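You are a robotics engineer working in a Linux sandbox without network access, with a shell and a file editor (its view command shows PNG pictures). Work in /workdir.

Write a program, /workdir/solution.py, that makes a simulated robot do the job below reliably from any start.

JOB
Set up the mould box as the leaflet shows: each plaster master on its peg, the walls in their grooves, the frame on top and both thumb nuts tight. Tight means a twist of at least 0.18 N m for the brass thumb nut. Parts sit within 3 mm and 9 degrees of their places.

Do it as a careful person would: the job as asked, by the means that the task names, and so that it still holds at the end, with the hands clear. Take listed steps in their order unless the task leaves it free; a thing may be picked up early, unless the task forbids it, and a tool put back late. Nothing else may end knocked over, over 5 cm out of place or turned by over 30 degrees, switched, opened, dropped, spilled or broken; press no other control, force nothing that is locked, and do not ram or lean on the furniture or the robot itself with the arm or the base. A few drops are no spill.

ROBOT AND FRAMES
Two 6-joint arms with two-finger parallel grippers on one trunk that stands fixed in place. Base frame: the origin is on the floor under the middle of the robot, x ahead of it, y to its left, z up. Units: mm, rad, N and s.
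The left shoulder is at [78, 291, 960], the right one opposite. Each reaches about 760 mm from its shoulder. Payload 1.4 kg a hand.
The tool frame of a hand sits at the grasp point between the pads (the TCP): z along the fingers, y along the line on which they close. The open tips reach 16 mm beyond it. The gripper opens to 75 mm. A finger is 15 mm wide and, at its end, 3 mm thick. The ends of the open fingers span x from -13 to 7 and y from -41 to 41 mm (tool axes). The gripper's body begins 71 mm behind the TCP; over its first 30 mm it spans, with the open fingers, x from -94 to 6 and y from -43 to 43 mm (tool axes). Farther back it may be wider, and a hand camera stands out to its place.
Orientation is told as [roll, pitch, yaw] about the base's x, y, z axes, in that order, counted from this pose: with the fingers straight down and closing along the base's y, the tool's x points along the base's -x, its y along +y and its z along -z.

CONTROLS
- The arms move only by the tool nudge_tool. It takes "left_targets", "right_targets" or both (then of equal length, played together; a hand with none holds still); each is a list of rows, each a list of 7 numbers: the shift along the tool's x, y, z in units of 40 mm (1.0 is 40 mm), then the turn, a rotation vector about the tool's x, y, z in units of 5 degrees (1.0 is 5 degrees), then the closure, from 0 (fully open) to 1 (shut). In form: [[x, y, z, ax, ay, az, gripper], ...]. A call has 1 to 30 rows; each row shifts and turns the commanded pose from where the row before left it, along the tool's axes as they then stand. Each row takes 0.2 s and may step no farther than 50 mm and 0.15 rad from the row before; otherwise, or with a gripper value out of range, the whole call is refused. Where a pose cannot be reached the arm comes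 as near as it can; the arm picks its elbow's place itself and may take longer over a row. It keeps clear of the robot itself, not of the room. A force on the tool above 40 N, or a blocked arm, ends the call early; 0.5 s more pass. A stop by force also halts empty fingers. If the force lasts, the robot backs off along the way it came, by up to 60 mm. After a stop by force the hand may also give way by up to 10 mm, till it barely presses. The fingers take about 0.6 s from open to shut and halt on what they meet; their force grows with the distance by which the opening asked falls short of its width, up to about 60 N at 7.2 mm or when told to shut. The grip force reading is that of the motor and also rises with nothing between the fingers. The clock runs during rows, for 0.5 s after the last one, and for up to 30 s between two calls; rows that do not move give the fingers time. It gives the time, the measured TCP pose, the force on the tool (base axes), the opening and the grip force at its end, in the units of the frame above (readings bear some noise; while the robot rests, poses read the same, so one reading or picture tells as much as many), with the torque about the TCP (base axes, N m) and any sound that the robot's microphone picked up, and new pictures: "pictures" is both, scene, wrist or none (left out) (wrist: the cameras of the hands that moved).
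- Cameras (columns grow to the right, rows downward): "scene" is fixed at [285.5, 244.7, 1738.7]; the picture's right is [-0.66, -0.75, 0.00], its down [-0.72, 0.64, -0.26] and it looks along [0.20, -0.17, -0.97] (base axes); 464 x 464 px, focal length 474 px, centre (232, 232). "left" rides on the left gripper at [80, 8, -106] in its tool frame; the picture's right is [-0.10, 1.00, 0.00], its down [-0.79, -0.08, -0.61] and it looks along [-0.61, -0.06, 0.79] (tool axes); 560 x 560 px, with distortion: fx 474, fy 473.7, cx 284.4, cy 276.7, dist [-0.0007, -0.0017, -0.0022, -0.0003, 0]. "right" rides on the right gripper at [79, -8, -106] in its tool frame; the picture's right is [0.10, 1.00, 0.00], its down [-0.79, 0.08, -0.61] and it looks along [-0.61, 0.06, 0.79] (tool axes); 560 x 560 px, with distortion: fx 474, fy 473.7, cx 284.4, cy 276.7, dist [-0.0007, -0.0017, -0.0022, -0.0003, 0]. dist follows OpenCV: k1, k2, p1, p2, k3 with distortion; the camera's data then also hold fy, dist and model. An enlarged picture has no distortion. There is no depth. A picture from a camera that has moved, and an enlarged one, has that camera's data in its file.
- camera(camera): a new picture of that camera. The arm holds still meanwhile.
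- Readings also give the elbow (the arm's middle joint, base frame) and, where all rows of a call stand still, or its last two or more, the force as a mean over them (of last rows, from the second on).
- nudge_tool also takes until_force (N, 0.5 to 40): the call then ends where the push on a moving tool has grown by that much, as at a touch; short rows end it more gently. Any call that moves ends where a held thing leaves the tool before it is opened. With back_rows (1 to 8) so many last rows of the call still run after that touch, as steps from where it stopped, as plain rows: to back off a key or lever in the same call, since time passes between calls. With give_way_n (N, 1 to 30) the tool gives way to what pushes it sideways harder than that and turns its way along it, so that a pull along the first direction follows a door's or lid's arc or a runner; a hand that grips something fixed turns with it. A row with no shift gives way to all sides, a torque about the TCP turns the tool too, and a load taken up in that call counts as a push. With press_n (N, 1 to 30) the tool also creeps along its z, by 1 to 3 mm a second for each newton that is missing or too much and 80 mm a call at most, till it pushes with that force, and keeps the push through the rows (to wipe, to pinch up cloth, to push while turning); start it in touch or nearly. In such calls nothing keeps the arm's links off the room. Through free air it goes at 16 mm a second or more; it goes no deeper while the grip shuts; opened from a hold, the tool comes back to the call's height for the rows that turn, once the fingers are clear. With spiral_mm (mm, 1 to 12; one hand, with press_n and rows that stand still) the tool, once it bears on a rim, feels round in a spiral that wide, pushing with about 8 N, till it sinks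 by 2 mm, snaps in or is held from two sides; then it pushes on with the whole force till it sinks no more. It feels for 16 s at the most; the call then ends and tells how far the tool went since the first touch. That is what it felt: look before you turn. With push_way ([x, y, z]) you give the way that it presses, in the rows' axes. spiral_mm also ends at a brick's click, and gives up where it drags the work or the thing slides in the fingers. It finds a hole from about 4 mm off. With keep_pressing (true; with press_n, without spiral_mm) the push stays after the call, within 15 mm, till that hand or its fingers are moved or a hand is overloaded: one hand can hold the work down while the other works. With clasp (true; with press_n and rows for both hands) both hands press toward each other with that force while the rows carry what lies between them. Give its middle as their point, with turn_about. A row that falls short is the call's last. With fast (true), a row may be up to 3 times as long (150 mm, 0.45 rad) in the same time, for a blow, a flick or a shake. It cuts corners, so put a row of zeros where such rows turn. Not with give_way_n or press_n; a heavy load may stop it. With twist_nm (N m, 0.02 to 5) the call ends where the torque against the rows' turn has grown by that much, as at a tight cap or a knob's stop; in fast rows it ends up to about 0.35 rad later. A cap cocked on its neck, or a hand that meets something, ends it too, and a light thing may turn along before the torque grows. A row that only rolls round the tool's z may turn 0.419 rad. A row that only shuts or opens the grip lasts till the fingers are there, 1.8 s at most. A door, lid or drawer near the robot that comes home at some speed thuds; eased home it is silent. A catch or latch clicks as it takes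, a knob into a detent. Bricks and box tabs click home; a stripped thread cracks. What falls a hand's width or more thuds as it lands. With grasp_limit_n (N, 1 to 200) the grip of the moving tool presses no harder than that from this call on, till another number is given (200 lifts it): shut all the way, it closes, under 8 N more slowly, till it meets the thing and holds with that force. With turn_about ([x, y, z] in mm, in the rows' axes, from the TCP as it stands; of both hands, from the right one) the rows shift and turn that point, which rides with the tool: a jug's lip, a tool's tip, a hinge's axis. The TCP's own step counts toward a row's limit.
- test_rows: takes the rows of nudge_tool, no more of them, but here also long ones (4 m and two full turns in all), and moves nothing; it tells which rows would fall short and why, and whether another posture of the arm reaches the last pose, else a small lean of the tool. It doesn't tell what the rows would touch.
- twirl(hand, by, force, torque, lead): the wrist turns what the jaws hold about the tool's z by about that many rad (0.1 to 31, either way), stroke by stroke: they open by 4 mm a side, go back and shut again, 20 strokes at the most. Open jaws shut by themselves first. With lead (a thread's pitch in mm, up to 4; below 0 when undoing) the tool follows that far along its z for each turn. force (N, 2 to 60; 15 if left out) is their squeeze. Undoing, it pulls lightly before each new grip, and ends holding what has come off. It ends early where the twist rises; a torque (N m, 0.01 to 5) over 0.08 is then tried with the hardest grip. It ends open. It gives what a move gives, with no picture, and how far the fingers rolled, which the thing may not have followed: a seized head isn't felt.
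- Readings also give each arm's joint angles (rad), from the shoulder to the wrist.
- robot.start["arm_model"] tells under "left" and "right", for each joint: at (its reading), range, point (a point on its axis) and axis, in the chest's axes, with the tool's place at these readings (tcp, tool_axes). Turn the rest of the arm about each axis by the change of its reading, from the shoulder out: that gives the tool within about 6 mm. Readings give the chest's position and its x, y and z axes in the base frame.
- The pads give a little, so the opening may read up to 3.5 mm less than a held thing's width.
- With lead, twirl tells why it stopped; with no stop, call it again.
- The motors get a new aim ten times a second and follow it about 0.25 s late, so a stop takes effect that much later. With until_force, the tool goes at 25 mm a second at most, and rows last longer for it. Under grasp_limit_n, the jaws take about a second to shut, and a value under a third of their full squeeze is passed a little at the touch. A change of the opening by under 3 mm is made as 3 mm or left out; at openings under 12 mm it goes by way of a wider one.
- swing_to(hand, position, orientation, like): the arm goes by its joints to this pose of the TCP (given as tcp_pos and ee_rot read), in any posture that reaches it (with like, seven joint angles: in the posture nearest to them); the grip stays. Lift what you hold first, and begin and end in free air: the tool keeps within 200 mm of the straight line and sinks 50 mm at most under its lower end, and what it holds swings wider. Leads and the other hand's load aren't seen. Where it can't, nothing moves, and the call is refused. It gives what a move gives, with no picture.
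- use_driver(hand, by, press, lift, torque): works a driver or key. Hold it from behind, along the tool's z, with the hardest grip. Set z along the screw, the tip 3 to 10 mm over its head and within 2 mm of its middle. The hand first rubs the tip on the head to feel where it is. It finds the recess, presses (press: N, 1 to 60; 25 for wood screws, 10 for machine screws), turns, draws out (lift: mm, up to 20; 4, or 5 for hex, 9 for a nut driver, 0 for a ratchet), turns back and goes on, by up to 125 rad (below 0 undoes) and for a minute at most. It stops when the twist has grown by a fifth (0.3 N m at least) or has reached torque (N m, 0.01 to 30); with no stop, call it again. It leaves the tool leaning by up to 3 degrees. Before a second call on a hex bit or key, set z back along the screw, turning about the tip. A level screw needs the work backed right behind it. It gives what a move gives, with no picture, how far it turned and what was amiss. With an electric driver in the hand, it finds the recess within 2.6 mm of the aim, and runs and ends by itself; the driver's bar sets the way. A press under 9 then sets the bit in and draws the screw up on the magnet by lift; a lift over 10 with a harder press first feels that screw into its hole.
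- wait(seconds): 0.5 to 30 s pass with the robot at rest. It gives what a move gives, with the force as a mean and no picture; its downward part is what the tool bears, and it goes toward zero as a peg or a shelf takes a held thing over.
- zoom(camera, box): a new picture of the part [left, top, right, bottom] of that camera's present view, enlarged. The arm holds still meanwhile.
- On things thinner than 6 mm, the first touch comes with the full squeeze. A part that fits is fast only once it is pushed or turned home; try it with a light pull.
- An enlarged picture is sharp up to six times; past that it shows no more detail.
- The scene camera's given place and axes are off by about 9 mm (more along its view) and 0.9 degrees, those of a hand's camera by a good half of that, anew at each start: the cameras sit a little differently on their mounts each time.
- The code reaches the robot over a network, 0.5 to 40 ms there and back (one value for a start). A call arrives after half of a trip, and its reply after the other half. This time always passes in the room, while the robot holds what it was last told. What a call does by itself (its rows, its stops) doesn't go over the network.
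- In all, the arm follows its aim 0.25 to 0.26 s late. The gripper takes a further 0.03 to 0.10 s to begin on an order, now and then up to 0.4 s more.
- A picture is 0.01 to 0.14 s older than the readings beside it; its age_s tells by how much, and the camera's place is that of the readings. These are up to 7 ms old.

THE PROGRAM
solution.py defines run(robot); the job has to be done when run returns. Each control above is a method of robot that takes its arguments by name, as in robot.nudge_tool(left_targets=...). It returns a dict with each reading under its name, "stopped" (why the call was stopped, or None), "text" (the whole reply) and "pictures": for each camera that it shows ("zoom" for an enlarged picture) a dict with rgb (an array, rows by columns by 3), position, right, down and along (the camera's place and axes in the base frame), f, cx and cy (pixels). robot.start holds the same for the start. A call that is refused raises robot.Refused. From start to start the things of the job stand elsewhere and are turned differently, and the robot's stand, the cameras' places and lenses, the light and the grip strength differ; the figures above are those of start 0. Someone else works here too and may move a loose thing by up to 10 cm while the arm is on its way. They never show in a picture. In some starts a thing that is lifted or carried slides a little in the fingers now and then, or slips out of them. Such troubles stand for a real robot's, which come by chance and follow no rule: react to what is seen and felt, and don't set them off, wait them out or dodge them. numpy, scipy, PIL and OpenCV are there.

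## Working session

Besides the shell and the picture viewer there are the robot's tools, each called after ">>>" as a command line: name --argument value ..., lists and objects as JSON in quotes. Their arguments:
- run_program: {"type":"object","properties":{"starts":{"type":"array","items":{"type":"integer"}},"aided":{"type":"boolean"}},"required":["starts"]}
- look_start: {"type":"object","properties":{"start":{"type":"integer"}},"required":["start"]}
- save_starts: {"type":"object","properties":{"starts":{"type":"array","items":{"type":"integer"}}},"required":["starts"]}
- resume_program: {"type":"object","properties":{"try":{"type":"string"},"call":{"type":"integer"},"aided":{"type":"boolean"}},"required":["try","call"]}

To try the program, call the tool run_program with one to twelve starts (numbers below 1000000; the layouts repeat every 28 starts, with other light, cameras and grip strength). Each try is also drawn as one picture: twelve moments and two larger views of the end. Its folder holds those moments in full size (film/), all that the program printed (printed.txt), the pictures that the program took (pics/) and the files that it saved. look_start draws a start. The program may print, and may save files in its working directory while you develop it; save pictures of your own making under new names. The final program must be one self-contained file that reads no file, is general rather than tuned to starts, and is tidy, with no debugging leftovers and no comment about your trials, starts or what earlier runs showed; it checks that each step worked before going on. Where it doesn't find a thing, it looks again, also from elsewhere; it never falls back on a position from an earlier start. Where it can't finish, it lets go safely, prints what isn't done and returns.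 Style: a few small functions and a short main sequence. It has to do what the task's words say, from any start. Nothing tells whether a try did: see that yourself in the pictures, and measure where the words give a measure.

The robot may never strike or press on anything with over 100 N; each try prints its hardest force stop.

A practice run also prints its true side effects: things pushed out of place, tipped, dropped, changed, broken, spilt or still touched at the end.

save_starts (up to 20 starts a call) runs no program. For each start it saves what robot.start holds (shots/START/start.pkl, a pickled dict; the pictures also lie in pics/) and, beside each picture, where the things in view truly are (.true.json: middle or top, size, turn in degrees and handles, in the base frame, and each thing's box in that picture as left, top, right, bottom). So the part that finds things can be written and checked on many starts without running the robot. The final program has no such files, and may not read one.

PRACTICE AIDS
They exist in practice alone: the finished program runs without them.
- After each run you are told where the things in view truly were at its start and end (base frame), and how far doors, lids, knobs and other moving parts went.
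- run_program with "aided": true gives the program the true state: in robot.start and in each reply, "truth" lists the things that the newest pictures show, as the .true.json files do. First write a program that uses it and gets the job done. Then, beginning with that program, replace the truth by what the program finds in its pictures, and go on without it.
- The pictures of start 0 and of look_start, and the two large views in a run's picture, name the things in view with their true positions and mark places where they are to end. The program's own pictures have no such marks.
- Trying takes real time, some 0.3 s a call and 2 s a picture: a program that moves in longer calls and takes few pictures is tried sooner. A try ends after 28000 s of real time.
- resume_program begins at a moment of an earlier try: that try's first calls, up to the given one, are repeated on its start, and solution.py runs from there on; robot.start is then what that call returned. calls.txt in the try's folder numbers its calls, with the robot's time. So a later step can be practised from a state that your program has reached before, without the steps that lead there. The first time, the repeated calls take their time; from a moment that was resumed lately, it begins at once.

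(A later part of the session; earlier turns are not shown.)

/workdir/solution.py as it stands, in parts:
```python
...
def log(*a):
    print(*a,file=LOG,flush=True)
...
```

```bash
cd /workdir; mkdir -p src; cat > src/a_base.py <<'E'
"""Sets up the mould box: masters on their pegs, walls, frame and thumb nuts.

All places are in the frame of the cutting mat, whose grid tells each wrist picture's true pose.
"""
import itertools

import cv2
import numpy as np
from scipy.spatial import cKDTree
from scipy.spatial.transform import Rotation

TABLE = 740.0
PITCH = 12.5
UP = np.array([0.0, 0.0, 1.0])
DOWN = np.diag([-1.0, 1.0, -1.0])


class Trouble(Exception):
    """A step could not be done."""


# ---------------------------------------------------------------- poses

def rot(vector):
    return cv2.Rodrigues(np.array(vector, float))[0]


def rotvec(R):
    return Rotation.from_matrix(R).as_rotvec()


def pose(p=(0, 0, 0), R=np.eye(3)):
    T = np.eye(4)
    T[:3, :3], T[:3, 3] = R, p
    return T


def flat(x, y, yaw=0.0, z=TABLE):
    """The pose of a thing that stands level."""
    return pose((x, y, z), rot(UP * yaw))


def downward(p, yaw, lean=0.0):
    """A tool pose; a lean above zero points the fingers away from the camera's side."""
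    return pose(p, rot(UP * yaw) @ rot([0, -lean, 0]) @ DOWN)


def inv(T):
    return pose(-T[:3, :3].T @ T[:3, 3], T[:3, :3].T)


def at(T, points):
    return np.asarray(points, float) @ T[:3, :3].T + T[:3, 3]


def raised(T, dz):
    return pose(T[:3, 3] + UP * dz, T[:3, :3])


def nudged(T, step):
    """T shifted and turned along its own axes."""
    return T @ pose(step[:3], rot(step[3:]))


def gap(A, B):
    """The shift and the turn from A to B, in the mat's axes."""
    return np.r_[B[:3, 3] - A[:3, 3], rotvec(B[:3, :3] @ A[:3, :3].T)]


def yaw_of(T):
    return np.arctan2(-T[0, 1], T[1, 1])


def wrap(x, period=2 * np.pi):
    return x - np.round(x / period) * period


def norm(v):
    return np.linalg.norm(v, axis=-1)


E
cat > src/b_view.py <<'E'
# ---------------------------------------------------------------- pictures

class View:
    """A picture, its lens and its camera's pose T."""

    def __init__(self, picture):
        self.rgb = picture["rgb"]
        self.f = picture["f"]
        self.K = np.array([[self.f, 0, picture["cx"]], [0, picture.get("fy", self.f), picture["cy"]], [0, 0, 1]])
        self.dist = np.array(picture.get("dist", np.zeros(5)), float)
        axes = np.array([picture["right"], picture["down"], picture["along"]]).T
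        self.T = pose(picture["position"], Rotation.from_matrix(axes).as_matrix())

    def rays(self, pixels):
        p = cv2.undistortPoints(np.asarray(pixels, float).reshape(-1, 1, 2), self.K, self.dist)
        return np.c_[p.reshape(-1, 2), np.ones(len(p))]

    def pixels(self, points):
        """Where points, given in the camera's axes, show."""
        depth = np.maximum(points[..., 2], 5.0)
        x, y = points[..., 0] / depth, points[..., 1] / depth
        k1, k2, p1, p2, _ = self.dist
        r = np.minimum(x * x + y * y, 2)
        k = 1 + k1 * r + k2 * r * r
        bent = np.stack([x * k + 2 * p1 * x * y + p2 * (r + 2 * x * x),
                         y * k + p1 * (r + 2 * y * y) + 2 * p2 * x * y], -1)
        return bent * np.diag(self.K)[:2] + self.K[:2, 2]

    def project(self, points):
        return self.pixels(at(inv(self.T), points))

    def ground(self, pixels, z=TABLE):
        d = self.rays(pixels) @ self.T[:3, :3].T
        return self.T[:3, 3] + d * ((z - self.T[2, 3]) / np.minimum(d[:, 2:], -1e-3))

    def sample(self, image, pixels):
        p = np.asarray(pixels, np.float32)
        grid = p.reshape(len(p), -1, 2)
        found = cv2.remap(image, grid, None, cv2.INTER_LINEAR, borderMode=cv2.BORDER_REPLICATE)
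        return found.reshape(p.shape[:-1] + image.shape[2:])


def line_bits(rgb):
    """Short straight pieces of the mat's lines: middle, direction, strength and length."""
    g = cv2.GaussianBlur(np.log(rgb.astype("f4").mean(2) + 12), (0, 0), 1.3)
    gy, gx = np.gradient(g)
    gxy, gxx = np.gradient(gx)
    gyy = np.gradient(gy, axis=0)
    half = np.hypot((gxx - gyy) / 2, gxy)
    across, along = (gxx + gyy) / 2 - half, (gxx + gyy) / 2 + half
    angle = 0.5 * np.arctan2(-2 * gxy, gyy - gxx)
    nx, ny = np.cos(angle), np.sin(angle)
    t = -(gx * nx + gy * ny) / np.minimum(across, -1e-6)
    colour = cv2.GaussianBlur(rgb.astype("f4"), (0, 0), 2)
    ridge = (across < -0.004) & (abs(along) < -0.25 * across) & (np.maximum(abs(t * nx), abs(t * ny)) < 0.55)
    ridge &= np.ptp(colour, axis=2) < 0.35 * colour.max(2) + 4
    ridge[:4] = ridge[-4:] = ridge[:, :4] = ridge[:, -4:] = False
    label = cv2.connectedComponents(ridge.astype("u1"))[1]
    v, u = np.nonzero(label)
    bit = np.unique(label[v, u] * 1000 + u // 24 * 30 + v // 24, return_inverse=True)[1]
    count = np.bincount(bit)

    def mean(values):
        return np.bincount(bit, values) / count

    x, y = u + (t * nx)[v, u], v + (t * ny)[v, u]
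    dx, dy = x - mean(x)[bit], y - mean(y)[bit]
    xx, yy, xy = mean(dx * dx), mean(dy * dy), mean(dx * dy)
    slope = 0.5 * np.arctan2(2 * xy, xx - yy)
    keep = (count >= 4) & ((xx + yy) / 2 - np.hypot((xx - yy) / 2, xy) < 0.15)
    return (np.c_[mean(x), mean(y)][keep], np.c_[np.cos(slope), np.sin(slope)][keep],
            mean(-across[v, u])[keep], count[keep])


class Grid:
    """The mat's lines as one picture shows them, and the camera pose R, C that lays them on the grid."""

    def __init__(self, view):
        self.f, self.R, self.C = view.f, view.T[:3, :3].copy(), view.T[:3, 3].copy()
        pixels, tangent, strength, count = line_bits(view.rgb)
        rays = view.rays(pixels)
        normal = np.cross(rays, view.rays(pixels + tangent) - rays) @ self.R.T
        d = rays @ self.R.T
        coarse = (self.C[2] - TABLE) * norm(d) / np.maximum(d[:, 2] ** 2, 1e-6) / self.f
        weight = np.minimum(strength / 0.02, 1) * np.minimum(count / 12, 1) * (d[:, 2] < -0.15) * (coarse < 2)
        angle = np.arctan2(normal[:, 1], normal[:, 0])
        turn = np.angle((weight * np.exp(4j * angle)).sum()) / 4
        self.R = rot(-UP * turn) @ self.R
        keep = (weight > 0) & (np.cos(4 * (angle - turn)) > 0.6)
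        self.family = (np.cos(2 * (angle - turn)) < 0).astype(int)[keep]
        self.rays, self.weight, self.strength = rays[keep], weight[keep], strength[keep]

    def places(self):
        """Each bit's coordinate across its line, its derivatives by the pose, and its scatter."""
        d, height = self.rays @ self.R.T, self.C[2] - TABLE
        slope = d[np.arange(len(d)), self.family] / -d[:, 2]
        by_shift = np.eye(3)[self.family]
        by_shift[:, 2] = slope
        by_ray = by_shift * (height / -d[:, 2:])
        scatter = np.hypot(norm((by_ray @ self.R)[:, :2]) / self.f / 2, 0.3)
        return self.C[self.family] + height * slope, np.c_[by_shift, np.cross(d, by_ray)], scatter

    def improve(self, miss, J, weight, scale, damping):
        w = weight / (1 + (miss / scale) ** 2) ** 2
        H = (J.T * w) @ J
        step = -np.linalg.solve(H + np.diag([1e-2] * 3 + [damping] * 3), (J.T * w) @ miss)
        self.C, self.R = self.C + step[:3], rot(step[3:]) @ self.R
        return H

    def fit_spacing(self):
        """Tilt and height from the spacing of ever more distant pairs of bits."""
        d = self.rays @ self.R.T
        tree = cKDTree(np.c_[d[:, :2] * (self.C[2] - TABLE) / -d[:, 2:], self.family * 1e4])
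        for radius in (20, 40, 80, 160):
            pairs = tree.query_pairs(radius, output_type="ndarray")
            a, b = np.random.default_rng(0).permutation(pairs)[:4000].T
            for scale in (5, 3, 2, 1.5):
                x, J, scatter = self.places()
                s = np.hypot(scatter[a], scatter[b])
                self.improve(wrap(x[a] - x[b], PITCH) / s, (J[a] - J[b]) / s[:, None],
                             self.weight[a] * self.weight[b], scale, 1e3)

    def fit_lines(self):
        """The whole pose; returns its information matrix and which bits lie on lines."""
        x, J, scatter = self.places()
        phase = self.weight / scatter ** 2 * np.exp(2j * np.pi * x / PITCH)
        for k in (0, 1):
            self.C[k] -= np.angle(phase[self.family == k].sum()) / (2 * np.pi) * PITCH
        for scale in (4, 3, 2.5, 2, 2):
            x, J, scatter = self.places()
            miss = wrap(x, PITCH) / scatter
            H = self.improve(miss, J / scatter[:, None], self.weight, scale, 1e-2)
        return H, abs(miss) < 2

    def count_lines(self, good, guess):
        """Every fourth line is bold: that and the guessed place tell which line is which."""
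        line = np.round(self.places()[0] / PITCH) % 4
        for k in (0, 1):
            sets = [self.strength[good & (self.family == k) & (line == j)] for j in range(4)]
            bold = np.array([np.minimum(s, 0.08).mean() if len(s) > 3 else np.nan for s in sets])
            clear = not np.isnan(bold).any() and bold.max() > 1.2 * np.sort(bold)[-2]
            if clear:
                self.C[k] -= np.argmax(bold) * PITCH
            self.C[k] = guess[k] + wrap(self.C[k] - guess[k], PITCH * (4 if clear else 1))


def mat_pose(view):
    """The camera's true pose near view.T and its information matrix, or None if too little grid shows."""
    grid = Grid(view)
    if np.bincount(grid.family, minlength=2).min() < 12:
        return None
    grid.fit_spacing()
    H, good = grid.fit_lines()
    grid.count_lines(good, view.T[:3, 3])
    view.grid = (int(good.sum()), round(grid.weight[good].sum() / grid.weight.sum(), 2))  #dbg
    if good.sum() < 40 or grid.weight[good].sum() < 0.5 * grid.weight.sum():
        return None
    return pose(grid.C, grid.R), H


E
cat > src/d_hand.py <<'E'
# ---------------------------------------------------------------- arms

UPPER_ARM, FOREARM, ELBOW_BEND, WRIST = 264.0, 252.26, 0.24, 74.0
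TOOL_OFFSET = np.array([44.0, 0.0, 166.3])
LOWEST = np.array([-2.5, -1.45, 0.30, -1.50, 0.3, -2.02])
HIGHEST = np.array([2.9, 2.0, 2.95, 1.50, 2.85, 2.02])
STICTION = np.array([0.008, 0.027, 0.011, 0.013, 0.013, 0.013])
SAG = np.array([0.0, 0.004, 0.0, 0.0, 0.0, 0.0])
LOOSENESS = np.r_[0.003, 0.004, 0.004, 0.008, 0.006, 0.006]
JAW = 75.0


def forward(q, side):
    """The tool's pose for joint angles q, and its Jacobian; side is 1 for the left arm, -1 for the right."""
    heading, pitch = -side * q[0], q[1] + q[2] + q[3]
    out = np.array([np.cos(heading), np.sin(heading), 0])
    links = [(UPPER_ARM, q[1]), (FOREARM, q[1] + q[2] - ELBOW_BEND), (WRIST, pitch)]
    points = np.cumsum([[60, 300 * side, 960], 20 * out]
                       + [length * (out * np.sin(a) + UP * np.cos(a)) for length, a in links], axis=0)
    last = rot(UP * heading) @ rot([0, pitch - np.pi, 0])
    R = last @ rot([side * (q[4] - np.pi / 2), 0, 0]) @ rot(UP * side * q[5]) @ DOWN
    p = points[4] + R @ TOOL_OFFSET
    axes = np.array([-side * UP, last[:, 1], last[:, 1], last[:, 1], side * last[:, 0], -side * R[:, 2]])
    return pose(p, R), np.c_[np.cross(axes, p - points[[0, 1, 2, 3, 4, 4]]), axes].T


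def inverse(T, side):
    """Joint angles for a tool pose, and how far (mm) the arm is from being stretched out."""
    w = T[:3, 3] - T[:3, :3] @ TOOL_OFFSET - [60, 300 * side, 960]
    heading = np.arctan2(w[1], w[0])
    R = rot(-UP * heading) @ T[:3, :3]
    pitch, swing = np.arctan2(R[0, 2], R[2, 2]) % (2 * np.pi), np.arcsin(np.clip(R[1, 2], -1, 1))
    rest = rot([-swing, 0, 0]) @ rot([0, np.pi - pitch, 0]) @ R @ DOWN
    r, z = np.hypot(w[0], w[1]) - 20 - WRIST * np.sin(pitch), w[2] - WRIST * np.cos(pitch)
    span = np.hypot(r, z)
    elbow = np.arccos(np.clip((span ** 2 - UPPER_ARM ** 2 - FOREARM ** 2) / (2 * UPPER_ARM * FOREARM), -1, 1))
    shoulder = np.arctan2(r, z) - np.arctan2(FOREARM * np.sin(elbow), UPPER_ARM + FOREARM * np.cos(elbow))
    q = [-side * heading, shoulder, elbow + ELBOW_BEND, pitch - shoulder - elbow - ELBOW_BEND,
         np.pi / 2 + side * swing, side * np.arctan2(rest[1, 0], rest[0, 0])]
    return np.array(q), UPPER_ARM + FOREARM - span


class Arm:
    """One arm: where its tool truly is, and moves that allow for the friction of its joints."""

    def __init__(self, robot, name):
        self.robot, self.name, self.side = robot, name, 1 if name == "left" else -1
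        self.closure = 0.0
        self.read(robot.start)
        self.mount = inv(self.told) @ View(robot.start["pictures"][name]).T
        self.error = np.zeros(15)
        self.doubt = np.diag(np.r_[0.012, 0.012, 0.012, 0.03, 0.03, 0.035, 8, 8, 4, [3] * 3, [0.008] * 3] ** 2)
        self.seen_at = self.q
        self.aim = self.told

    def read(self, reply):
        def get(key):
            return np.array(reply[f"{self.name}_{key}"], float)

        self.told = pose(get("tcp_pos"), Rotation.from_euler("xyz", get("ee_rot")).as_matrix() @ DOWN)
        self.width, self.push = float(get("width")), np.r_[get("force"), get("torque")]
        q = np.delete(get("joint angles"), 2)
        T, J = forward(q, self.side)
        trust = np.array([10, 10, 10, 2e3, 2e3, 2e3])
        J = J * trust[:, None]
        self.q = q + np.linalg.solve(J.T @ J + np.eye(6) * 1600 ** 2, J.T @ (gap(T, self.told) * trust))

    # The error holds six joint offsets, a shift of the arm's foot and a pose error of the tool.

    def true_pose(self, q, error=None):
        e = self.error if error is None else error
        return nudged(pose(e[6:9]) @ forward(q + e[:6], self.side)[0], e[9:])

    def joints(self, T):
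        e = self.error
        q, spare = inverse(pose(-e[6:9]) @ T @ inv(nudged(np.eye(4), e[9:])), self.side)
        return q - e[:6], spare

    @property
    def tool(self):
        return self.true_pose(self.q)

    def slack(self, T):
        """How easily the arm takes a pose: below zero it is out of reach."""
        q, spare = self.joints(T)
        return min(spare - 4, 200 * (q - LOWEST).min(), 200 * (HIGHEST - q).min())

    def learn(self, camera, information):
        """A Kalman step on the error, from a true pose of the camera."""
        moved = np.minimum(abs(self.q - self.seen_at) / 0.03 + 0.3, 1) + abs(self.q - self.seen_at)
        self.doubt[:6, :6] += np.diag((LOOSENESS * moved) ** 2)
        self.seen_at = self.q
        for_now = self.tool @ self.mount
        J = np.array([gap(for_now, self.true_pose(self.q, self.error + 1e-4 * e) @ self.mount) * 1e4
                      for e in np.eye(15)]).T
        noise = 0.2 * np.linalg.inv(information + 1e-6 * np.eye(6))
        gain = self.doubt @ J.T @ np.linalg.inv(J @ self.doubt @ J.T + noise)
        self.error = self.error + gain @ gap(for_now, camera)
        self.doubt = self.doubt - gain @ J @ self.doubt

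    def look(self):
        """A picture from the hand's camera, placed by the mat's grid."""
        reply = self.robot.camera(camera=self.name)
        self.read(reply)
        return self.place_view(View(reply["pictures"][self.name]))

    def place_view(self, view):
        view.T = self.tool @ self.mount
        found = mat_pose(view)
        before = view.T  #dbg
        if found:
            self.learn(*found)
        view.T = found[0] if found else view.T
        keep_view(self, view, before, found)  #dbg
        return view

    def zoom(self, view, box):
        """An enlarged part of a view that was just taken."""
        close = View(self.robot.zoom(camera=self.name, box=[int(b) for b in box])["pictures"]["zoom"])
        close.T = view.T
        keep_view(self, close, view.T, None)  #dbg
        return close

    def swing(self, q):
        """Goes to joint angles q by an absolute command, so that the aim is known afterwards."""
        self.aim = forward(q, self.side)[0]
        angles = Rotation.from_matrix(self.aim[:3, :3] @ DOWN).as_euler("xyz")
        self.read(self.robot.swing_to(hand=self.name, position=self.aim[:3, 3].tolist(), orientation=angles.tolist()))

    def rows(self, aims):
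        rows = []
        for q in aims:
            T = forward(q - SAG, self.side)[0]
            whole = gap(self.aim, T)
            parts = int(max(norm(whole[:3]) / 49, norm(whole[3:]) / 0.148)) + 1
            for _ in range(parts):
                R = self.aim[:3, :3]
                step = np.r_[R.T @ whole[:3], R.T @ whole[3:]] / parts
                rows.append([*(step[:3] / 40).tolist(), *(np.degrees(step[3:]) / 5).tolist(), self.closure])
                self.aim = nudged(self.aim, step)
        return rows

    def play(self, aims, **options):
        """Commands these joint angles one after the other."""
        rows = self.rows(aims)
        for k in range(0, len(rows), 30):
            reply = self.robot.nudge_tool(**{f"{self.name}_targets": rows[k:k + 30]}, **options)
            self.read(reply)
            if reply["stopped"] or "out of reach" in reply["text"]:
                note("STOP", reply["stopped"], reply["text"][-300:])  #dbg
                self.swing(self.q - SAG)
                return False
        return True

    def follow(self, path, **options):
        """Follows joint angles with each joint led by its stiction, then eases off."""
        path = np.array([self.q, *path])
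        lead = STICTION * np.clip(np.diff(path, axis=0) / 0.003, -1, 1)
        led = path[1:] + lead
        return self.play([*led, led[-1], path[-1]], **options)

    def line(self, T, step=20.0):
        """Joint angles along the straight way to a pose."""
        start = self.tool
        whole = gap(start, T)
        count = int(max(norm(whole[:3]) / step, norm(whole[3:]) / 0.1)) + 1
        return [self.joints(pose(start[:3, 3] + s * whole[:3], rot(s * whole[3:]) @ start[:3, :3]))[0]
                for s in np.arange(1, count + 1) / count]

    def arc(self, T):
        """Joint angles along a sweep to a pose, with the height changing evenly."""
        goal, start = self.joints(T)[0], self.tool
        count = int(max(norm(gap(start, T)[:3]) / 38, abs(goal - self.q).max() / 0.125)) + 1
        path = []
        for s in np.r_[np.arange(1, count) / count, 1 - 0.25 / count, 1]:
            between = self.true_pose(self.q + s * (goal - self.q))
            between[2, 3] = start[2, 3] + s * (T[2, 3] - start[2, 3])
            path.append(np.clip(self.joints(between)[0], LOWEST, HIGHEST))
        return path

    def go(self, T, step=20.0):
        done = self.follow(self.line(T, step))
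        note(self.name, "go", T[:3, 3], "miss", gap(self.tool, T)[:3], (self.q - self.joints(T)[0]) * 1e3)  #dbg
        return done

    def travel(self, T):
        done = self.follow(self.arc(T))
        note(self.name, "travel", T[:3, 3], "miss", gap(self.tool, T)[:3], (self.q - self.joints(T)[0]) * 1e3)  #dbg
        return done

    def settle(self, T, point=(0, 0, 0), within=(0.4, 1.5, 0.015), tries=5):
        """Pulses the joints till a point of the tool is where pose T has it: sideways, in height, in turn."""
        limits = np.array([within[0], within[0], within[1], within[2], within[2], within[2]])
        for _ in range(tries):
            here = self.tool @ pose(point)
            miss = gap(here, T @ pose(point)) / limits
            if max(norm(miss[:2]), abs(miss[2:]).max()) < 1:
                return True
            J = np.array([gap(here, self.true_pose(self.q + 1e-4 * e) @ pose(point)) * 1e4 for e in np.eye(6)]).T
            J /= limits[:, None]
            free = np.ones(6, bool)
            for least in ([0, 0.005, 0, 0, 0, 0], [0.002, 0.005, 0.006, 0, 0, 0], [0.002, 0.005, 0.006, 0.001, 0.001, 0.002], 0):
                change = np.zeros(6)
                change[free] = np.linalg.solve(J[:, free].T @ J[:, free] + 1e3 * np.eye(free.sum()), J[:, free].T @ miss)
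                free &= abs(change) >= least
            goal = self.q + change
            led = goal + np.sign(change) * (STICTION + [0, 0.003, 0.003, 0, 0, 0])
            was = self.q  #dbg
            self.play([led, led, goal])
            note("  pulse", miss * limits, "want", change * 1e3, "got", (self.q - was) * 1e3)  #dbg
        return False

    def grip(self, width, **options):
        self.closure = float(np.clip(1 - width / JAW, 0, 1))
        reply = self.robot.nudge_tool(**{f"{self.name}_targets": [[0] * 6 + [self.closure]]}, **options)
        self.read(reply)
        note(self.name, "grip", width, "->", self.width, reply[f"{self.name}_grasp_force"])  #dbg


E
cat > src/dbg.py <<'E'
import pickle, time
np.set_printoptions(precision=2, suppress=True, linewidth=220)
_LOG = open("log.txt", "w")
_V = []
_ROBOT = []
def note(*a):
    print("[%d|%.0f]" % (_ROBOT[0].calls, _ROBOT[0].t) if _ROBOT else "", *[round(float(x), 2) if isinstance(x, (float, np.floating)) else x for x in a], file=_LOG, flush=True)
def keep_view(arm, view, before, found):
    n = len(_V); _V.append(1); view.n = n
    cv2.imwrite(f"v{n:03d}.png", view.rgb[:, :, ::-1])
    pickle.dump(dict(K=view.K, dist=view.dist, T=view.T, name=arm.name, q=arm.q, width=arm.width, tool=arm.tool, mount=arm.mount, told=arm.told,
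                     found=found is not None, truth=_ROBOT[0].truth if _ROBOT else None), open(f"v{n:03d}.pkl", "wb"))
    g = gap(before, view.T)
    if view.f < 500: note(arm.name, "VIEW", n, "grid" if found else "NOGRID", getattr(view, "grid", None), "innov", g[:3], np.degrees(g[3:]), "at tcp", gap(before @ inv(arm.mount), arm.tool)[:3])
class Spy:
    def __init__(s, robot):
        s.robot, s.calls, s.t, s.start, s.Refused = robot, 0, robot.start["t"], robot.start, robot.Refused
        s.truth = robot.start.get("truth"); _ROBOT[:] = [s]
    def __getattr__(s, name):
        def call(**k):
            r = getattr(s.robot, name)(**k); s.calls += 1; s.t = r.get("t", s.t)
            if r.get("truth") and r.get("pictures"): s.truth = r["truth"]
            odd = [l for l in r["text"].split("\n") if not l.startswith(("left_", "right_", "t:", "chest", "truth")) and "joints allow" not in l]
            if name not in ("camera", "zoom") and (odd or r.get("stopped")): note("   TEXT", name, r.get("stopped"), odd)
            return r
        return call
def truly(name, k=0):
    t = [t for t in _ROBOT[0].truth or [] if name in t["name"]]
    return t[k] if len(t) > k else None
E
cat > dev/build.sh <<'E'
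#!/bin/bash
# build.sh [experiment file] : dev build with logging;  build.sh final : the clean program
cd /workdir
if [ "$1" = final ]; then cat src/[a-z]_*.py | grep -v '#dbg$' > solution.py
else cat src/[a-z]_*.py src/dbg.py $1 > solution.py; fi
python3 -m py_compile solution.py && rm -rf __pycache__
E
chmod +x dev/build.sh
cat > dev/e5.py <<'E'
def eye(arm,target,dist,yaw,lean):
    T=downward((0,0,0),yaw,lean);cam=T@arm.mount
    T[:3,3]=np.array(target)-cam[:3,3]-dist*(cam[:3,2]-0.25*cam[:3,1]);return T
def shot(arm,P,half=70):
    v=arm.look();u=v.project(P).clip(half,560-half)
    arm.zoom(v,[*(u-half),*(u+half)])
def run(robot):
    robot=Spy(robot);L,R=Arm(robot,'left'),Arm(robot,'right')
    TR={t['name']:t for t in robot.truth}
    for a in (L,R):
        a.error[6:8]=(-17,13);a.place_view(View(robot.start['pictures'][a.name]));a.swing(a.q)
    off=np.array([-17,13,0])
    P=lambda n:np.array([t for k,t in TR.items() if n in k][0]['centre'])+off
    Y=lambda n:np.radians([t for k,t in TR.items() if n in k][0]['yaw'])
    for a,n in ((L,'plate'),(L,'holder'),(R,'frame'),(R,'plate')):
        o=R if a is L else L
        o.travel(downward((200,480*o.side,930),0))
        for yaw,lean,d in ((0,-.15,250),(-1.3,0,230),(0.9,0,230),(-.6,0,200),(0.2,0.3,220)):
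            T=eye(a,P(n)*[1,1,0]+[0,0,760],d,yaw*a.side,lean);T[2,3]=max(T[2,3],845)
            if a.slack(T)<0: note('skip',n,yaw);continue
            a.travel(T);shot(a,P(n)*[1,1,0]+[0,0,760],140)
    L.travel(downward((200,480,930),0))
    for a,n,w in ((R,'floor',0),(R,'fluted',0),(R,'nut',0),(L,'double',0),(L,'wall block',0)):
        o=R if a is L else L
        o.travel(downward((200,480*o.side,930),0))
        for yaw in (-1.4,-.3,.9):
            T=eye(a,P(n),170,yaw*a.side,0);T[2,3]=max(T[2,3],815)
            a.travel(raised(T,30));a.go(T);shot(a,P(n),60)
        yaw=wrap(Y(n),np.pi if 'wall' in n else np.pi/2)
        top=2*P(n)[2]-740
        T=downward([*P(n)[:2],top-9+16],yaw)
        a.grip(50);a.travel(raised(T,45));a.look();a.go(raised(T,15));a.look();a.go(T);a.settle(T);a.look();a.settle(T)
        a.grip(0);a.look();T=a.tool
        a.go(raised(T,70));shot(a,at(a.tool,(0,0,16)),90)
        S=pose((400,90*a.side,990),rot([-a.side*1.5,0,0])@rot(UP*a.side*-.0)@DOWN)
        S=pose((400,60*a.side,960),rot([-a.side*1.45,0,0])@DOWN)
        a.travel(downward((380,200*a.side,940),0));a.travel(S)
        E=eye(o,at(a.tool,(0,0,20)),190,a.side*1.5,.55);note('slack',a.slack(S),o.slack(E))
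        o.travel(E);v=o.look();u=v.project(at(a.tool,(0,0,20))).clip(75,485);o.zoom(v,[*(u-75),*(u+75)])
        o.travel(downward((200,480*o.side,930),0))
        a.travel(downward((380,200*a.side,940),0));a.travel(raised(T,60));a.go(raised(T,1),10);a.grip(50);a.go(raised(T,70));a.grip(75)
E
dev/build.sh dev/e5.py; cat > dev/t6.py <<'E'
import sys,os;sys.path.insert(0,'/workdir');os.chdir('/tmp')
from solution import *
for s in (1,-1):
    q=np.array([.4,.7,1.3,1.,1.4,.8]);T,J=forward(q,s);print(inverse(T,s),abs(np.array([gap(T,forward(q+1e-5*e,s)[0])*1e5 for e in np.eye(6)]).T-J).max())
class Rb: start=pickle.load(open('/workdir/shots/0/start.pkl','rb'))
for h in ('left','right'):
    a=Arm(Rb,h);print(gap(a.told,a.tool));a.error[6:8]=(-17,13);t=time.time();v=a.place_view(View(Rb.start['pictures'][h]));print(time.time()-t,gap(v.T,a.tool@a.mount),a.error)
E
python3 dev/t6.py
```

```text
(array([0.4, 0.7, 1.3, 1. , 1.4, 0.8]), np.float64(70.78768471718456)) 0.0019355788519561656
(array([0.4, 0.7, 1.3, 1. , 1.4, 0.8]), np.float64(70.78768471718456)) 0.0019355788519561656
[-0.04 -0.02 -0.07 -0.   -0.    0.  ]
0.17470288276672363 [ 0.11 -0.02  0.07 -0.    0.   -0.  ] [  0.     0.     0.     0.01   0.01  -0.04 -15.35  11.43   0.51  -0.23  -0.22  -0.28  -0.     0.     0.  ]
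[ 0.02 -0.01  0.14 -0.    0.    0.  ]
0.1594102382659912 [0.   0.03 0.05 0.   0.   0.  ] [  0.     0.    -0.    -0.02  -0.01  -0.   -18.71  19.42  -0.7    0.23   0.9    0.4   -0.    -0.    -0.  ]
```

>>> run_program --starts '[0]' --aided true

```text
start 0: the program crashed; ended at 9 s after 5 calls; force stops 0; side effects: none; picture: runs/009_start0/film.png
truly, at the start (base frame, mm): grooved mould plate middle [491.0, 125.0, 776.0], turned 0.0 degrees; wall block master middle [362.0, 300.0, 749.0], turned -133.0 degrees; double step master middle [347.0, 221.0, 751.0], turned -102.0 degrees; fluted column master middle [447.0, -43.0, 752.0], turned -168.0 degrees; floor square master middle [385.0, -92.0, 746.0], turned -52.0 degrees; long mould wall middle [581.0, 339.0, 767.0], turned -75.0 degrees; short mould wall middle [500.0, 318.0, 767.0], turned -75.0 degrees; long mould wall middle [540.0, 328.0, 767.0], turned -75.0 degrees; short mould wall middle [459.0, 307.0, 767.0], turned -75.0 degrees; clamping frame middle [510.0, -210.0, 757.0], turned -66.0 degrees; brass thumb nut middle [364.0, 26.0, 747.0], turned -3.0 degrees; brass thumb nut middle [513.0, -44.0, 747.0], turned 148.0 degrees; slotted parts holder middle [520.0, 323.0, 749.0], turned -75.0 degrees; ribbed parts rest middle [510.0, -210.0, 747.0], turned -66.0 degrees
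truly, at the end (base frame, mm): grooved mould plate middle [491.0, 125.0, 776.0], turned 0.0 degrees; wall block master middle [362.0, 300.0, 749.0], turned -133.0 degrees; double step master middle [347.0, 221.0, 751.0], turned -102.0 degrees; fluted column master middle [447.0, -43.0, 752.0], turned -168.0 degrees; floor square master middle [385.0, -92.0, 746.0], turned -52.0 degrees; long mould wall middle [581.0, 339.0, 767.0], turned -75.0 degrees; short mould wall middle [500.0, 318.0, 767.0], turned -75.0 degrees; long mould wall middle [540.0, 328.0, 767.0], turned -75.0 degrees; short mould wall middle [459.0, 307.0, 767.0], turned -75.0 degrees; clamping frame middle [510.0, -210.0, 757.0], turned -66.0 degrees; brass thumb nut middle [364.0, 26.0, 747.0], turned -3.0 degrees; brass thumb nut middle [513.0, -44.0, 747.0], turned 148.0 degrees; slotted parts holder middle [520.0, 323.0, 749.0], turned -75.0 degrees; leaflet middle [790.0, -42.0, 873.0], turned -94.0 degrees; ribbed parts rest middle [510.0, -210.0, 747.0], turned -66.0 degrees
Traceback (most recent call last):
  File "solution.py", line 510, in run
    a.travel(T);shot(a,P(n)*[1,1,0]+[0,0,760],140)
                ~~~~^^^^^^^^^^^^^^^^^^^^^^^^^^^^^^
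  File "solution.py", line 494, in shot
    v=arm.look();u=v.project(P).clip(half,560-half)
  File "solution.py", line 345, in look
    self.read(reply)
    ~~~~~~~~~^^^^^^^
  File "solution.py", line 301, in read
    self.told = pose(get("tcp_pos"), Rotation.from_euler("xyz", get("ee_rot")).as_matrix() @ DOWN)
                     ~~~^^^^^^^^^^^
  File "solution.py", line 299, in get
    return np.array(reply[f"{self.name}_{key}"], float)
                    ~~~~~^^^^^^^^^^^^^^^^^^^^^^
KeyError: 'left_tcp_pos'
```

```bash
cd /workdir; R=runs/009_start0; grep -c . $R/log.txt; grep -v 'travel\|VIEW' $R/log.txt | cut -c1-200 | head -60; grep VIEW $R/log.txt | cut -c1-150 | head -30
```

```text
5
[3|6] skip plate 0
[0|0] left VIEW 0 grid (645, np.float64(0.85)) innov [1.   3.21 0.9 ] [ 0.94  0.19 -2.56] at tcp [0.27 1.42 0.53]
[1|1] right VIEW 1 grid (735, np.float64(0.88)) innov [-0.75  9.95 -2.67] [ 1.37 -0.88  0.54] at tcp [ 0.78 13.28 -1.12]
```

```bash
cd /workdir; python3 - <<'E'
s=open('src/d_hand.py').read()
s=s.replace('''        reply = self.robot.camera(camera=self.name)
        self.read(reply)
        return self.place_view(View(reply["pictures"][self.name]))''','''        return self.place_view(View(self.robot.camera(camera=self.name)["pictures"][self.name]))''')
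open('src/d_hand.py','w').write(s)
s=open('src/b_view.py').read()
s=s.replace("round(grid.weight[good].sum() / grid.weight.sum(), 2))","round(float(grid.weight[good].sum() / grid.weight.sum()), 2))")
open('src/b_view.py','w').write(s)
E
dev/build.sh dev/e5.py
```

```text
(no output)
```

>>> run_program --starts '[0]' --aided true

```text
start 0: the program ran to its end; ended at 380 s after 270 calls; force stops 0; side effects: none; picture: runs/010_start0/film.png
truly, at the start (base frame, mm): grooved mould plate middle [491.0, 125.0, 776.0], turned 0.0 degrees; wall block master middle [362.0, 300.0, 749.0], turned -133.0 degrees; double step master middle [347.0, 221.0, 751.0], turned -102.0 degrees; fluted column master middle [447.0, -43.0, 752.0], turned -168.0 degrees; floor square master middle [385.0, -92.0, 746.0], turned -52.0 degrees; long mould wall middle [581.0, 339.0, 767.0], turned -75.0 degrees; short mould wall middle [500.0, 318.0, 767.0], turned -75.0 degrees; long mould wall middle [540.0, 328.0, 767.0], turned -75.0 degrees; short mould wall middle [459.0, 307.0, 767.0], turned -75.0 degrees; clamping frame middle [510.0, -210.0, 757.0], turned -66.0 degrees; brass thumb nut middle [364.0, 26.0, 747.0], turned -3.0 degrees; brass thumb nut middle [513.0, -44.0, 747.0], turned 148.0 degrees; slotted parts holder middle [520.0, 323.0, 749.0], turned -75.0 degrees; ribbed parts rest middle [510.0, -210.0, 747.0], turned -66.0 degrees
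truly, at the end (base frame, mm): grooved mould plate middle [491.0, 125.0, 776.0], turned 0.0 degrees; wall block master middle [358.0, 301.0, 749.0], turned -134.0 degrees; double step master middle [345.0, 223.0, 751.0], turned -104.0 degrees; fluted column master middle [447.0, -52.0, 752.0], turned -169.0 degrees; floor square master middle [389.0, -98.0, 746.0], turned -49.0 degrees; long mould wall middle [581.0, 339.0, 767.0], turned -75.0 degrees; short mould wall middle [500.0, 318.0, 767.0], turned -75.0 degrees; long mould wall middle [540.0, 328.0, 767.0], turned -75.0 degrees; short mould wall middle [459.0, 307.0, 767.0], turned -75.0 degrees; clamping frame middle [510.0, -210.0, 757.0], turned -66.0 degrees; brass thumb nut middle [364.0, 26.0, 747.0], turned -3.0 degrees; brass thumb nut middle [506.0, -49.0, 747.0], turned 160.0 degrees; slotted parts holder middle [520.0, 323.0, 749.0], turned -75.0 degrees
truly, parts that move: door turns from 0 (shut) to 100 (open) degrees: 0 at the start, 0 to 0 on the way, 0 at the end
```

```bash
cd /workdir; R=runs/010_start0; grep -c . $R/log.txt; grep -v 'travel\|VIEW' $R/log.txt | cut -c1-200 | head -40; grep VIEW $R/log.txt | cut -c1-150 | head -24
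```

```text
246
[3|6] skip plate 0
[16|22] skip holder 0
[29|41] skip frame 0
[42|58] skip plate 0
[42|58] skip plate -1.3
[42|58] skip plate 0.9
[42|58] skip plate -0.6
[42|58] skip plate 0.2
[46|67] right go [368.61 -69.76 815.  ] miss [0.99 0.74 2.27] [-0.52  8.41 -3.69  4.77 -0.33  4.36]
[50|71] right go [376.51 -75.35 815.  ] miss [1.87 0.84 1.58] [ 1.9   6.49 -2.94  8.47  2.88 -2.91]
[54|76] right go [374.48 -85.61 815.  ] miss [3.8  0.32 2.79] [3.87 6.4  1.88 7.99 1.57 1.53]
[57|77] right grip 50 -> 49.9 0.0
[60|82] right go [368. -79. 774.] miss [1.22 2.52 1.49] [-3.44  2.65  3.53  2.48  1.48  1.35]
[62|84] right go [368. -79. 759.] miss [1.95 2.52 0.  ] [-2.31 -4.97 10.72 -0.13  1.25 -1.19]
[63|85]   pulse [ 1.95  2.52  0.    0.   -0.    0.  ] want [  2.25   0.     0.   -12.31  -1.71   0.  ] got [-0.91 -0.64 -0.11 -8.46 -1.56  0.09]
[64|86]   pulse [ 0.02  1.47  0.11 -0.    0.    0.  ] want [ 3.21  0.    0.   -3.17  0.    0.  ] got [ 1.38  0.51  0.2  -6.43  0.3   0.21]
[65|87]   pulse [-0.89  0.35  0.6  -0.    0.01  0.  ] want [ 0.    0.    0.    2.55 -4.44  0.  ] got [-1.14 -0.26 -0.15  3.9  -3.72  0.51]
[66|88]   pulse [-0.09  0.61  0.31 -0.01  0.    0.  ] want [2.5 0.  0.  0.  2.5 0. ] got [ 1.61 -0.15  0.2   0.4   3.95 -0.82]
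[67|90]   pulse [ 0.    0.73  0.28 -0.    0.    0.  ] want [ 0.    0.    0.   -1.49 -3.67  0.  ] got [-1.89 -0.77  0.62 -1.88 -2.15  0.07]
[69|91]   pulse [-0.11  0.74  0.17 -0.    0.01  0.  ] want [ 0.    0.    0.   -1.09 -4.02  0.  ] got [-0.09  0.47 -0.34  0.26 -0.58 -0.05]
[70|92]   pulse [-0.05  0.7   0.27 -0.    0.01  0.  ] want [ 0.    0.    0.   -1.21 -3.66  0.  ] got [-0.07  0.02 -0.1  -0.02 -0.76 -0.05]
[71|93]   pulse [-0.03  0.6   0.27 -0.01  0.    0.  ] want [ 0.    0.    0.   -1.06 -3.1   0.  ] got [-0.37 -0.46  0.34 -0.12 -1.24  0.38]
[72|94]   pulse [ 0.01  0.54  0.15 -0.01  0.    0.  ] want [ 2.07  0.    0.   -1.12  2.12  0.  ] got [ 0.43 -0.03  0.08 -0.02  0.49  0.29]
[73|96]   pulse [ 0.08  0.47  0.16 -0.01  0.    0.  ] want [ 0.    0.    0.   -1.17 -2.05  0.  ] got [-1.58 -0.21  0.04  0.21 -1.   -0.35]
[74|97] right grip 0 -> 24.6 60.1
[76|99] right go [367.73 -79.19 828.93] miss [-1.11  0.03 -1.77] [-1.55 -3.   -2.99  1.74 -0.15 -0.37]
[80|105] slack -20.48 22.69
[87|123] right go [367.73 -79.19 759.93] miss [ 1.99 -0.07  0.32] [ 0.55 -2.48  6.87 -1.68 -3.63  6.69]
[88|124] right grip 50 -> 50.6 0.1
[89|125] right go [367.73 -79.19 828.93] miss [ 0.86  0.41 -0.71] [-1.57 -7.6   9.72 -5.18 -3.04  4.92]
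[90|127] right grip 75 -> 74.9 0.0
[93|132] right go [430.61 -20.76 815.  ] miss [0.74 0.69 0.4 ] [-1.22 -5.77 12.7  -6.17 -2.65  0.68]
[97|136] right go [438.51 -26.35 815.  ] miss [2.91 2.96 0.85] [ -0.95 -16.8   37.97 -11.21   3.04  -3.07]
[101|141] right go [436.48 -36.61 815.  ] miss [1.86 2.04 2.07] [-0.61 -1.18 10.02 -1.76  4.29 -3.13]
[104|142] right grip 50 -> 49.9 0.0
[107|147] right go [430. -30. 786.] miss [0.74 2.3  1.7 ] [-2.09 -1.9  11.04 -3.83  4.49  2.65]
[109|148] right go [430. -30. 771.] miss [ 1.5   1.7  -0.04] [-0.21 -9.94 19.57 -7.11  4.3   2.57]
[110|149]   pulse [ 1.5   1.7  -0.04  0.01 -0.    0.  ] want [ 0.    0.    0.   -8.95 -4.32  0.  ] got [ -0.12  -0.68   7.75 -13.75  -3.38  -0.06]
[111|151]   pulse [ 0.8   0.71  1.72 -0.    0.    0.  ] want [ 0.    0.   -7.09  4.5  -1.29  0.  ] got [-0.29  0.48 -0.61  3.52 -0.77 -0.21]
[112|152]   pulse [ 1.43  1.1   1.66 -0.    0.    0.  ] want [ 0.    0.   -7.41  1.78 -1.36  0.  ] got [-0.77 -0.98  0.92 -1.34 -0.64  0.1 ]
[0|0] left VIEW 0 grid (645, 0.85) innov [1.   3.21 0.9 ] [ 0.94  0.19 -2.56] at tcp [0.27 1.42 0.53]
[1|1] right VIEW 1 grid (735, 0.88) innov [-0.75  9.95 -2.67] [ 1.37 -0.88  0.54] at tcp [ 0.78 13.28 -1.12]
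[5|9] left VIEW 2 grid (642, 0.83) innov [-0.85 -0.59  3.43] [ 0.61  0.39 -0.12] at tcp [-1.75  0.53  2.49]
[8|14] left VIEW 4 grid (672, 0.78) innov [-2.72 -2.38  0.52] [-0.08  0.18 -0.18] at tcp [-2.87 -2.7   0.27]
[11|18] left VIEW 6 grid (640, 0.83) innov [0.16 2.72 0.07] [-0.03  0.06  0.36] at tcp [0.36 3.04 0.04]
[14|21] left VIEW 8 grid (562, 0.85) innov [-1.63 -0.12  0.41] [ 0.05  0.1  -0.19] at tcp [-1.72 -0.4   0.23]
[18|26] left VIEW 10 grid (657, 0.9) innov [-0.48 -4.49 -0.84] [-0.4  -0.2  -0.03] at tcp [-0.16 -5.25 -0.23]
[21|31] left VIEW 12 grid (829, 0.97) innov [-0.23  0.72 -0.04] [-0.21 -0.1  -0.04] at tcp [-0.01  0.29 -0.15]
[24|35] left VIEW 14 grid (631, 0.93) innov [-0.59  1.3   0.71] [0.05 0.09 0.24] at tcp [-0.54  1.65  0.56]
[27|38] left VIEW 16 grid (584, 0.99) innov [-0.65 -2.06  0.46] [ 0.13  0.1  -0.17] at tcp [-0.76 -2.2   0.3 ]
[31|45] right VIEW 18 grid (937, 0.96) innov [-10.91  -1.26  -0.65] [ 1.32 -0.36  0.11] at tcp [-10.41   1.22   1.41]
[34|50] right VIEW 20 grid (951, 0.96) innov [-1.7   0.71  0.52] [ 0.39  0.14 -0.02] at tcp [-1.98  1.43  0.01]
[37|54] right VIEW 22 grid (745, 0.93) innov [-0.79 -2.25 -0.09] [-0.01 -0.07 -0.32] at tcp [-0.36 -2.62 -0.01]
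[40|56] right VIEW 24 grid (662, 0.98) innov [-0.69 -0.08  0.9 ] [-0.06  0.14  0.09] at tcp [-0.85  0.01  0.66]
[47|67] right VIEW 26 grid (701, 0.9) innov [ 2.81 -0.91  0.31] [-0.32 -0.15  0.03] at tcp [ 3.01 -1.52 -0.11]
[51|71] right VIEW 28 grid (857, 0.96) innov [ 0.09  0.47 -0.1 ] [ 0.02 -0.06  0.03] at tcp [ 0.18  0.56 -0.02]
[55|76] right VIEW 30 grid (672, 0.94) innov [ 0.09 -0.8   0.9 ] [ 0.1  -0.22  0.  ] at tcp [ 0.51 -0.62  1.01]
[59|81] right VIEW 32 grid (662, 0.95) innov [-0.13  0.03 -0.59] [-0.05  0.07 -0.21] at tcp [-0.05 -0.28 -0.71]
[61|82] right VIEW 33 grid (554, 0.92) innov [-0.03 -0.5   0.51] [-0.    0.11  0.1 ] at tcp [-0.33 -0.4   0.4 ]
[68|90] right VIEW 34 grid (515, 0.93) innov [-0.4   0.18  0.04] [-0.08 -0.04  0.08] at tcp [-0.41  0.13  0.01]
[75|97] right VIEW 35 grid (566, 0.93) innov [-0.29  0.48 -0.08] [ 0.08 -0.    0.14] at tcp [-0.42  0.77  0.01]
[77|99] right VIEW 36 grid (779, 0.94) innov [ 0.38  0.64 -0.79] [0.01 0.02 0.04] at tcp [ 0.29  0.69 -0.81]
[82|109] left VIEW 38 grid (313, 0.94) innov [ 3.12  5.34 -2.87] [ 0.87 -0.62  0.15] at tcp [ 3.99  6.03 -4.59]
[94|132] right VIEW 40 grid (728, 0.86) innov [-0.78 -2.04 -0.85] [-0.06  0.1  -0.3 ] at tcp [-0.55 -2.19 -0.95]
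```

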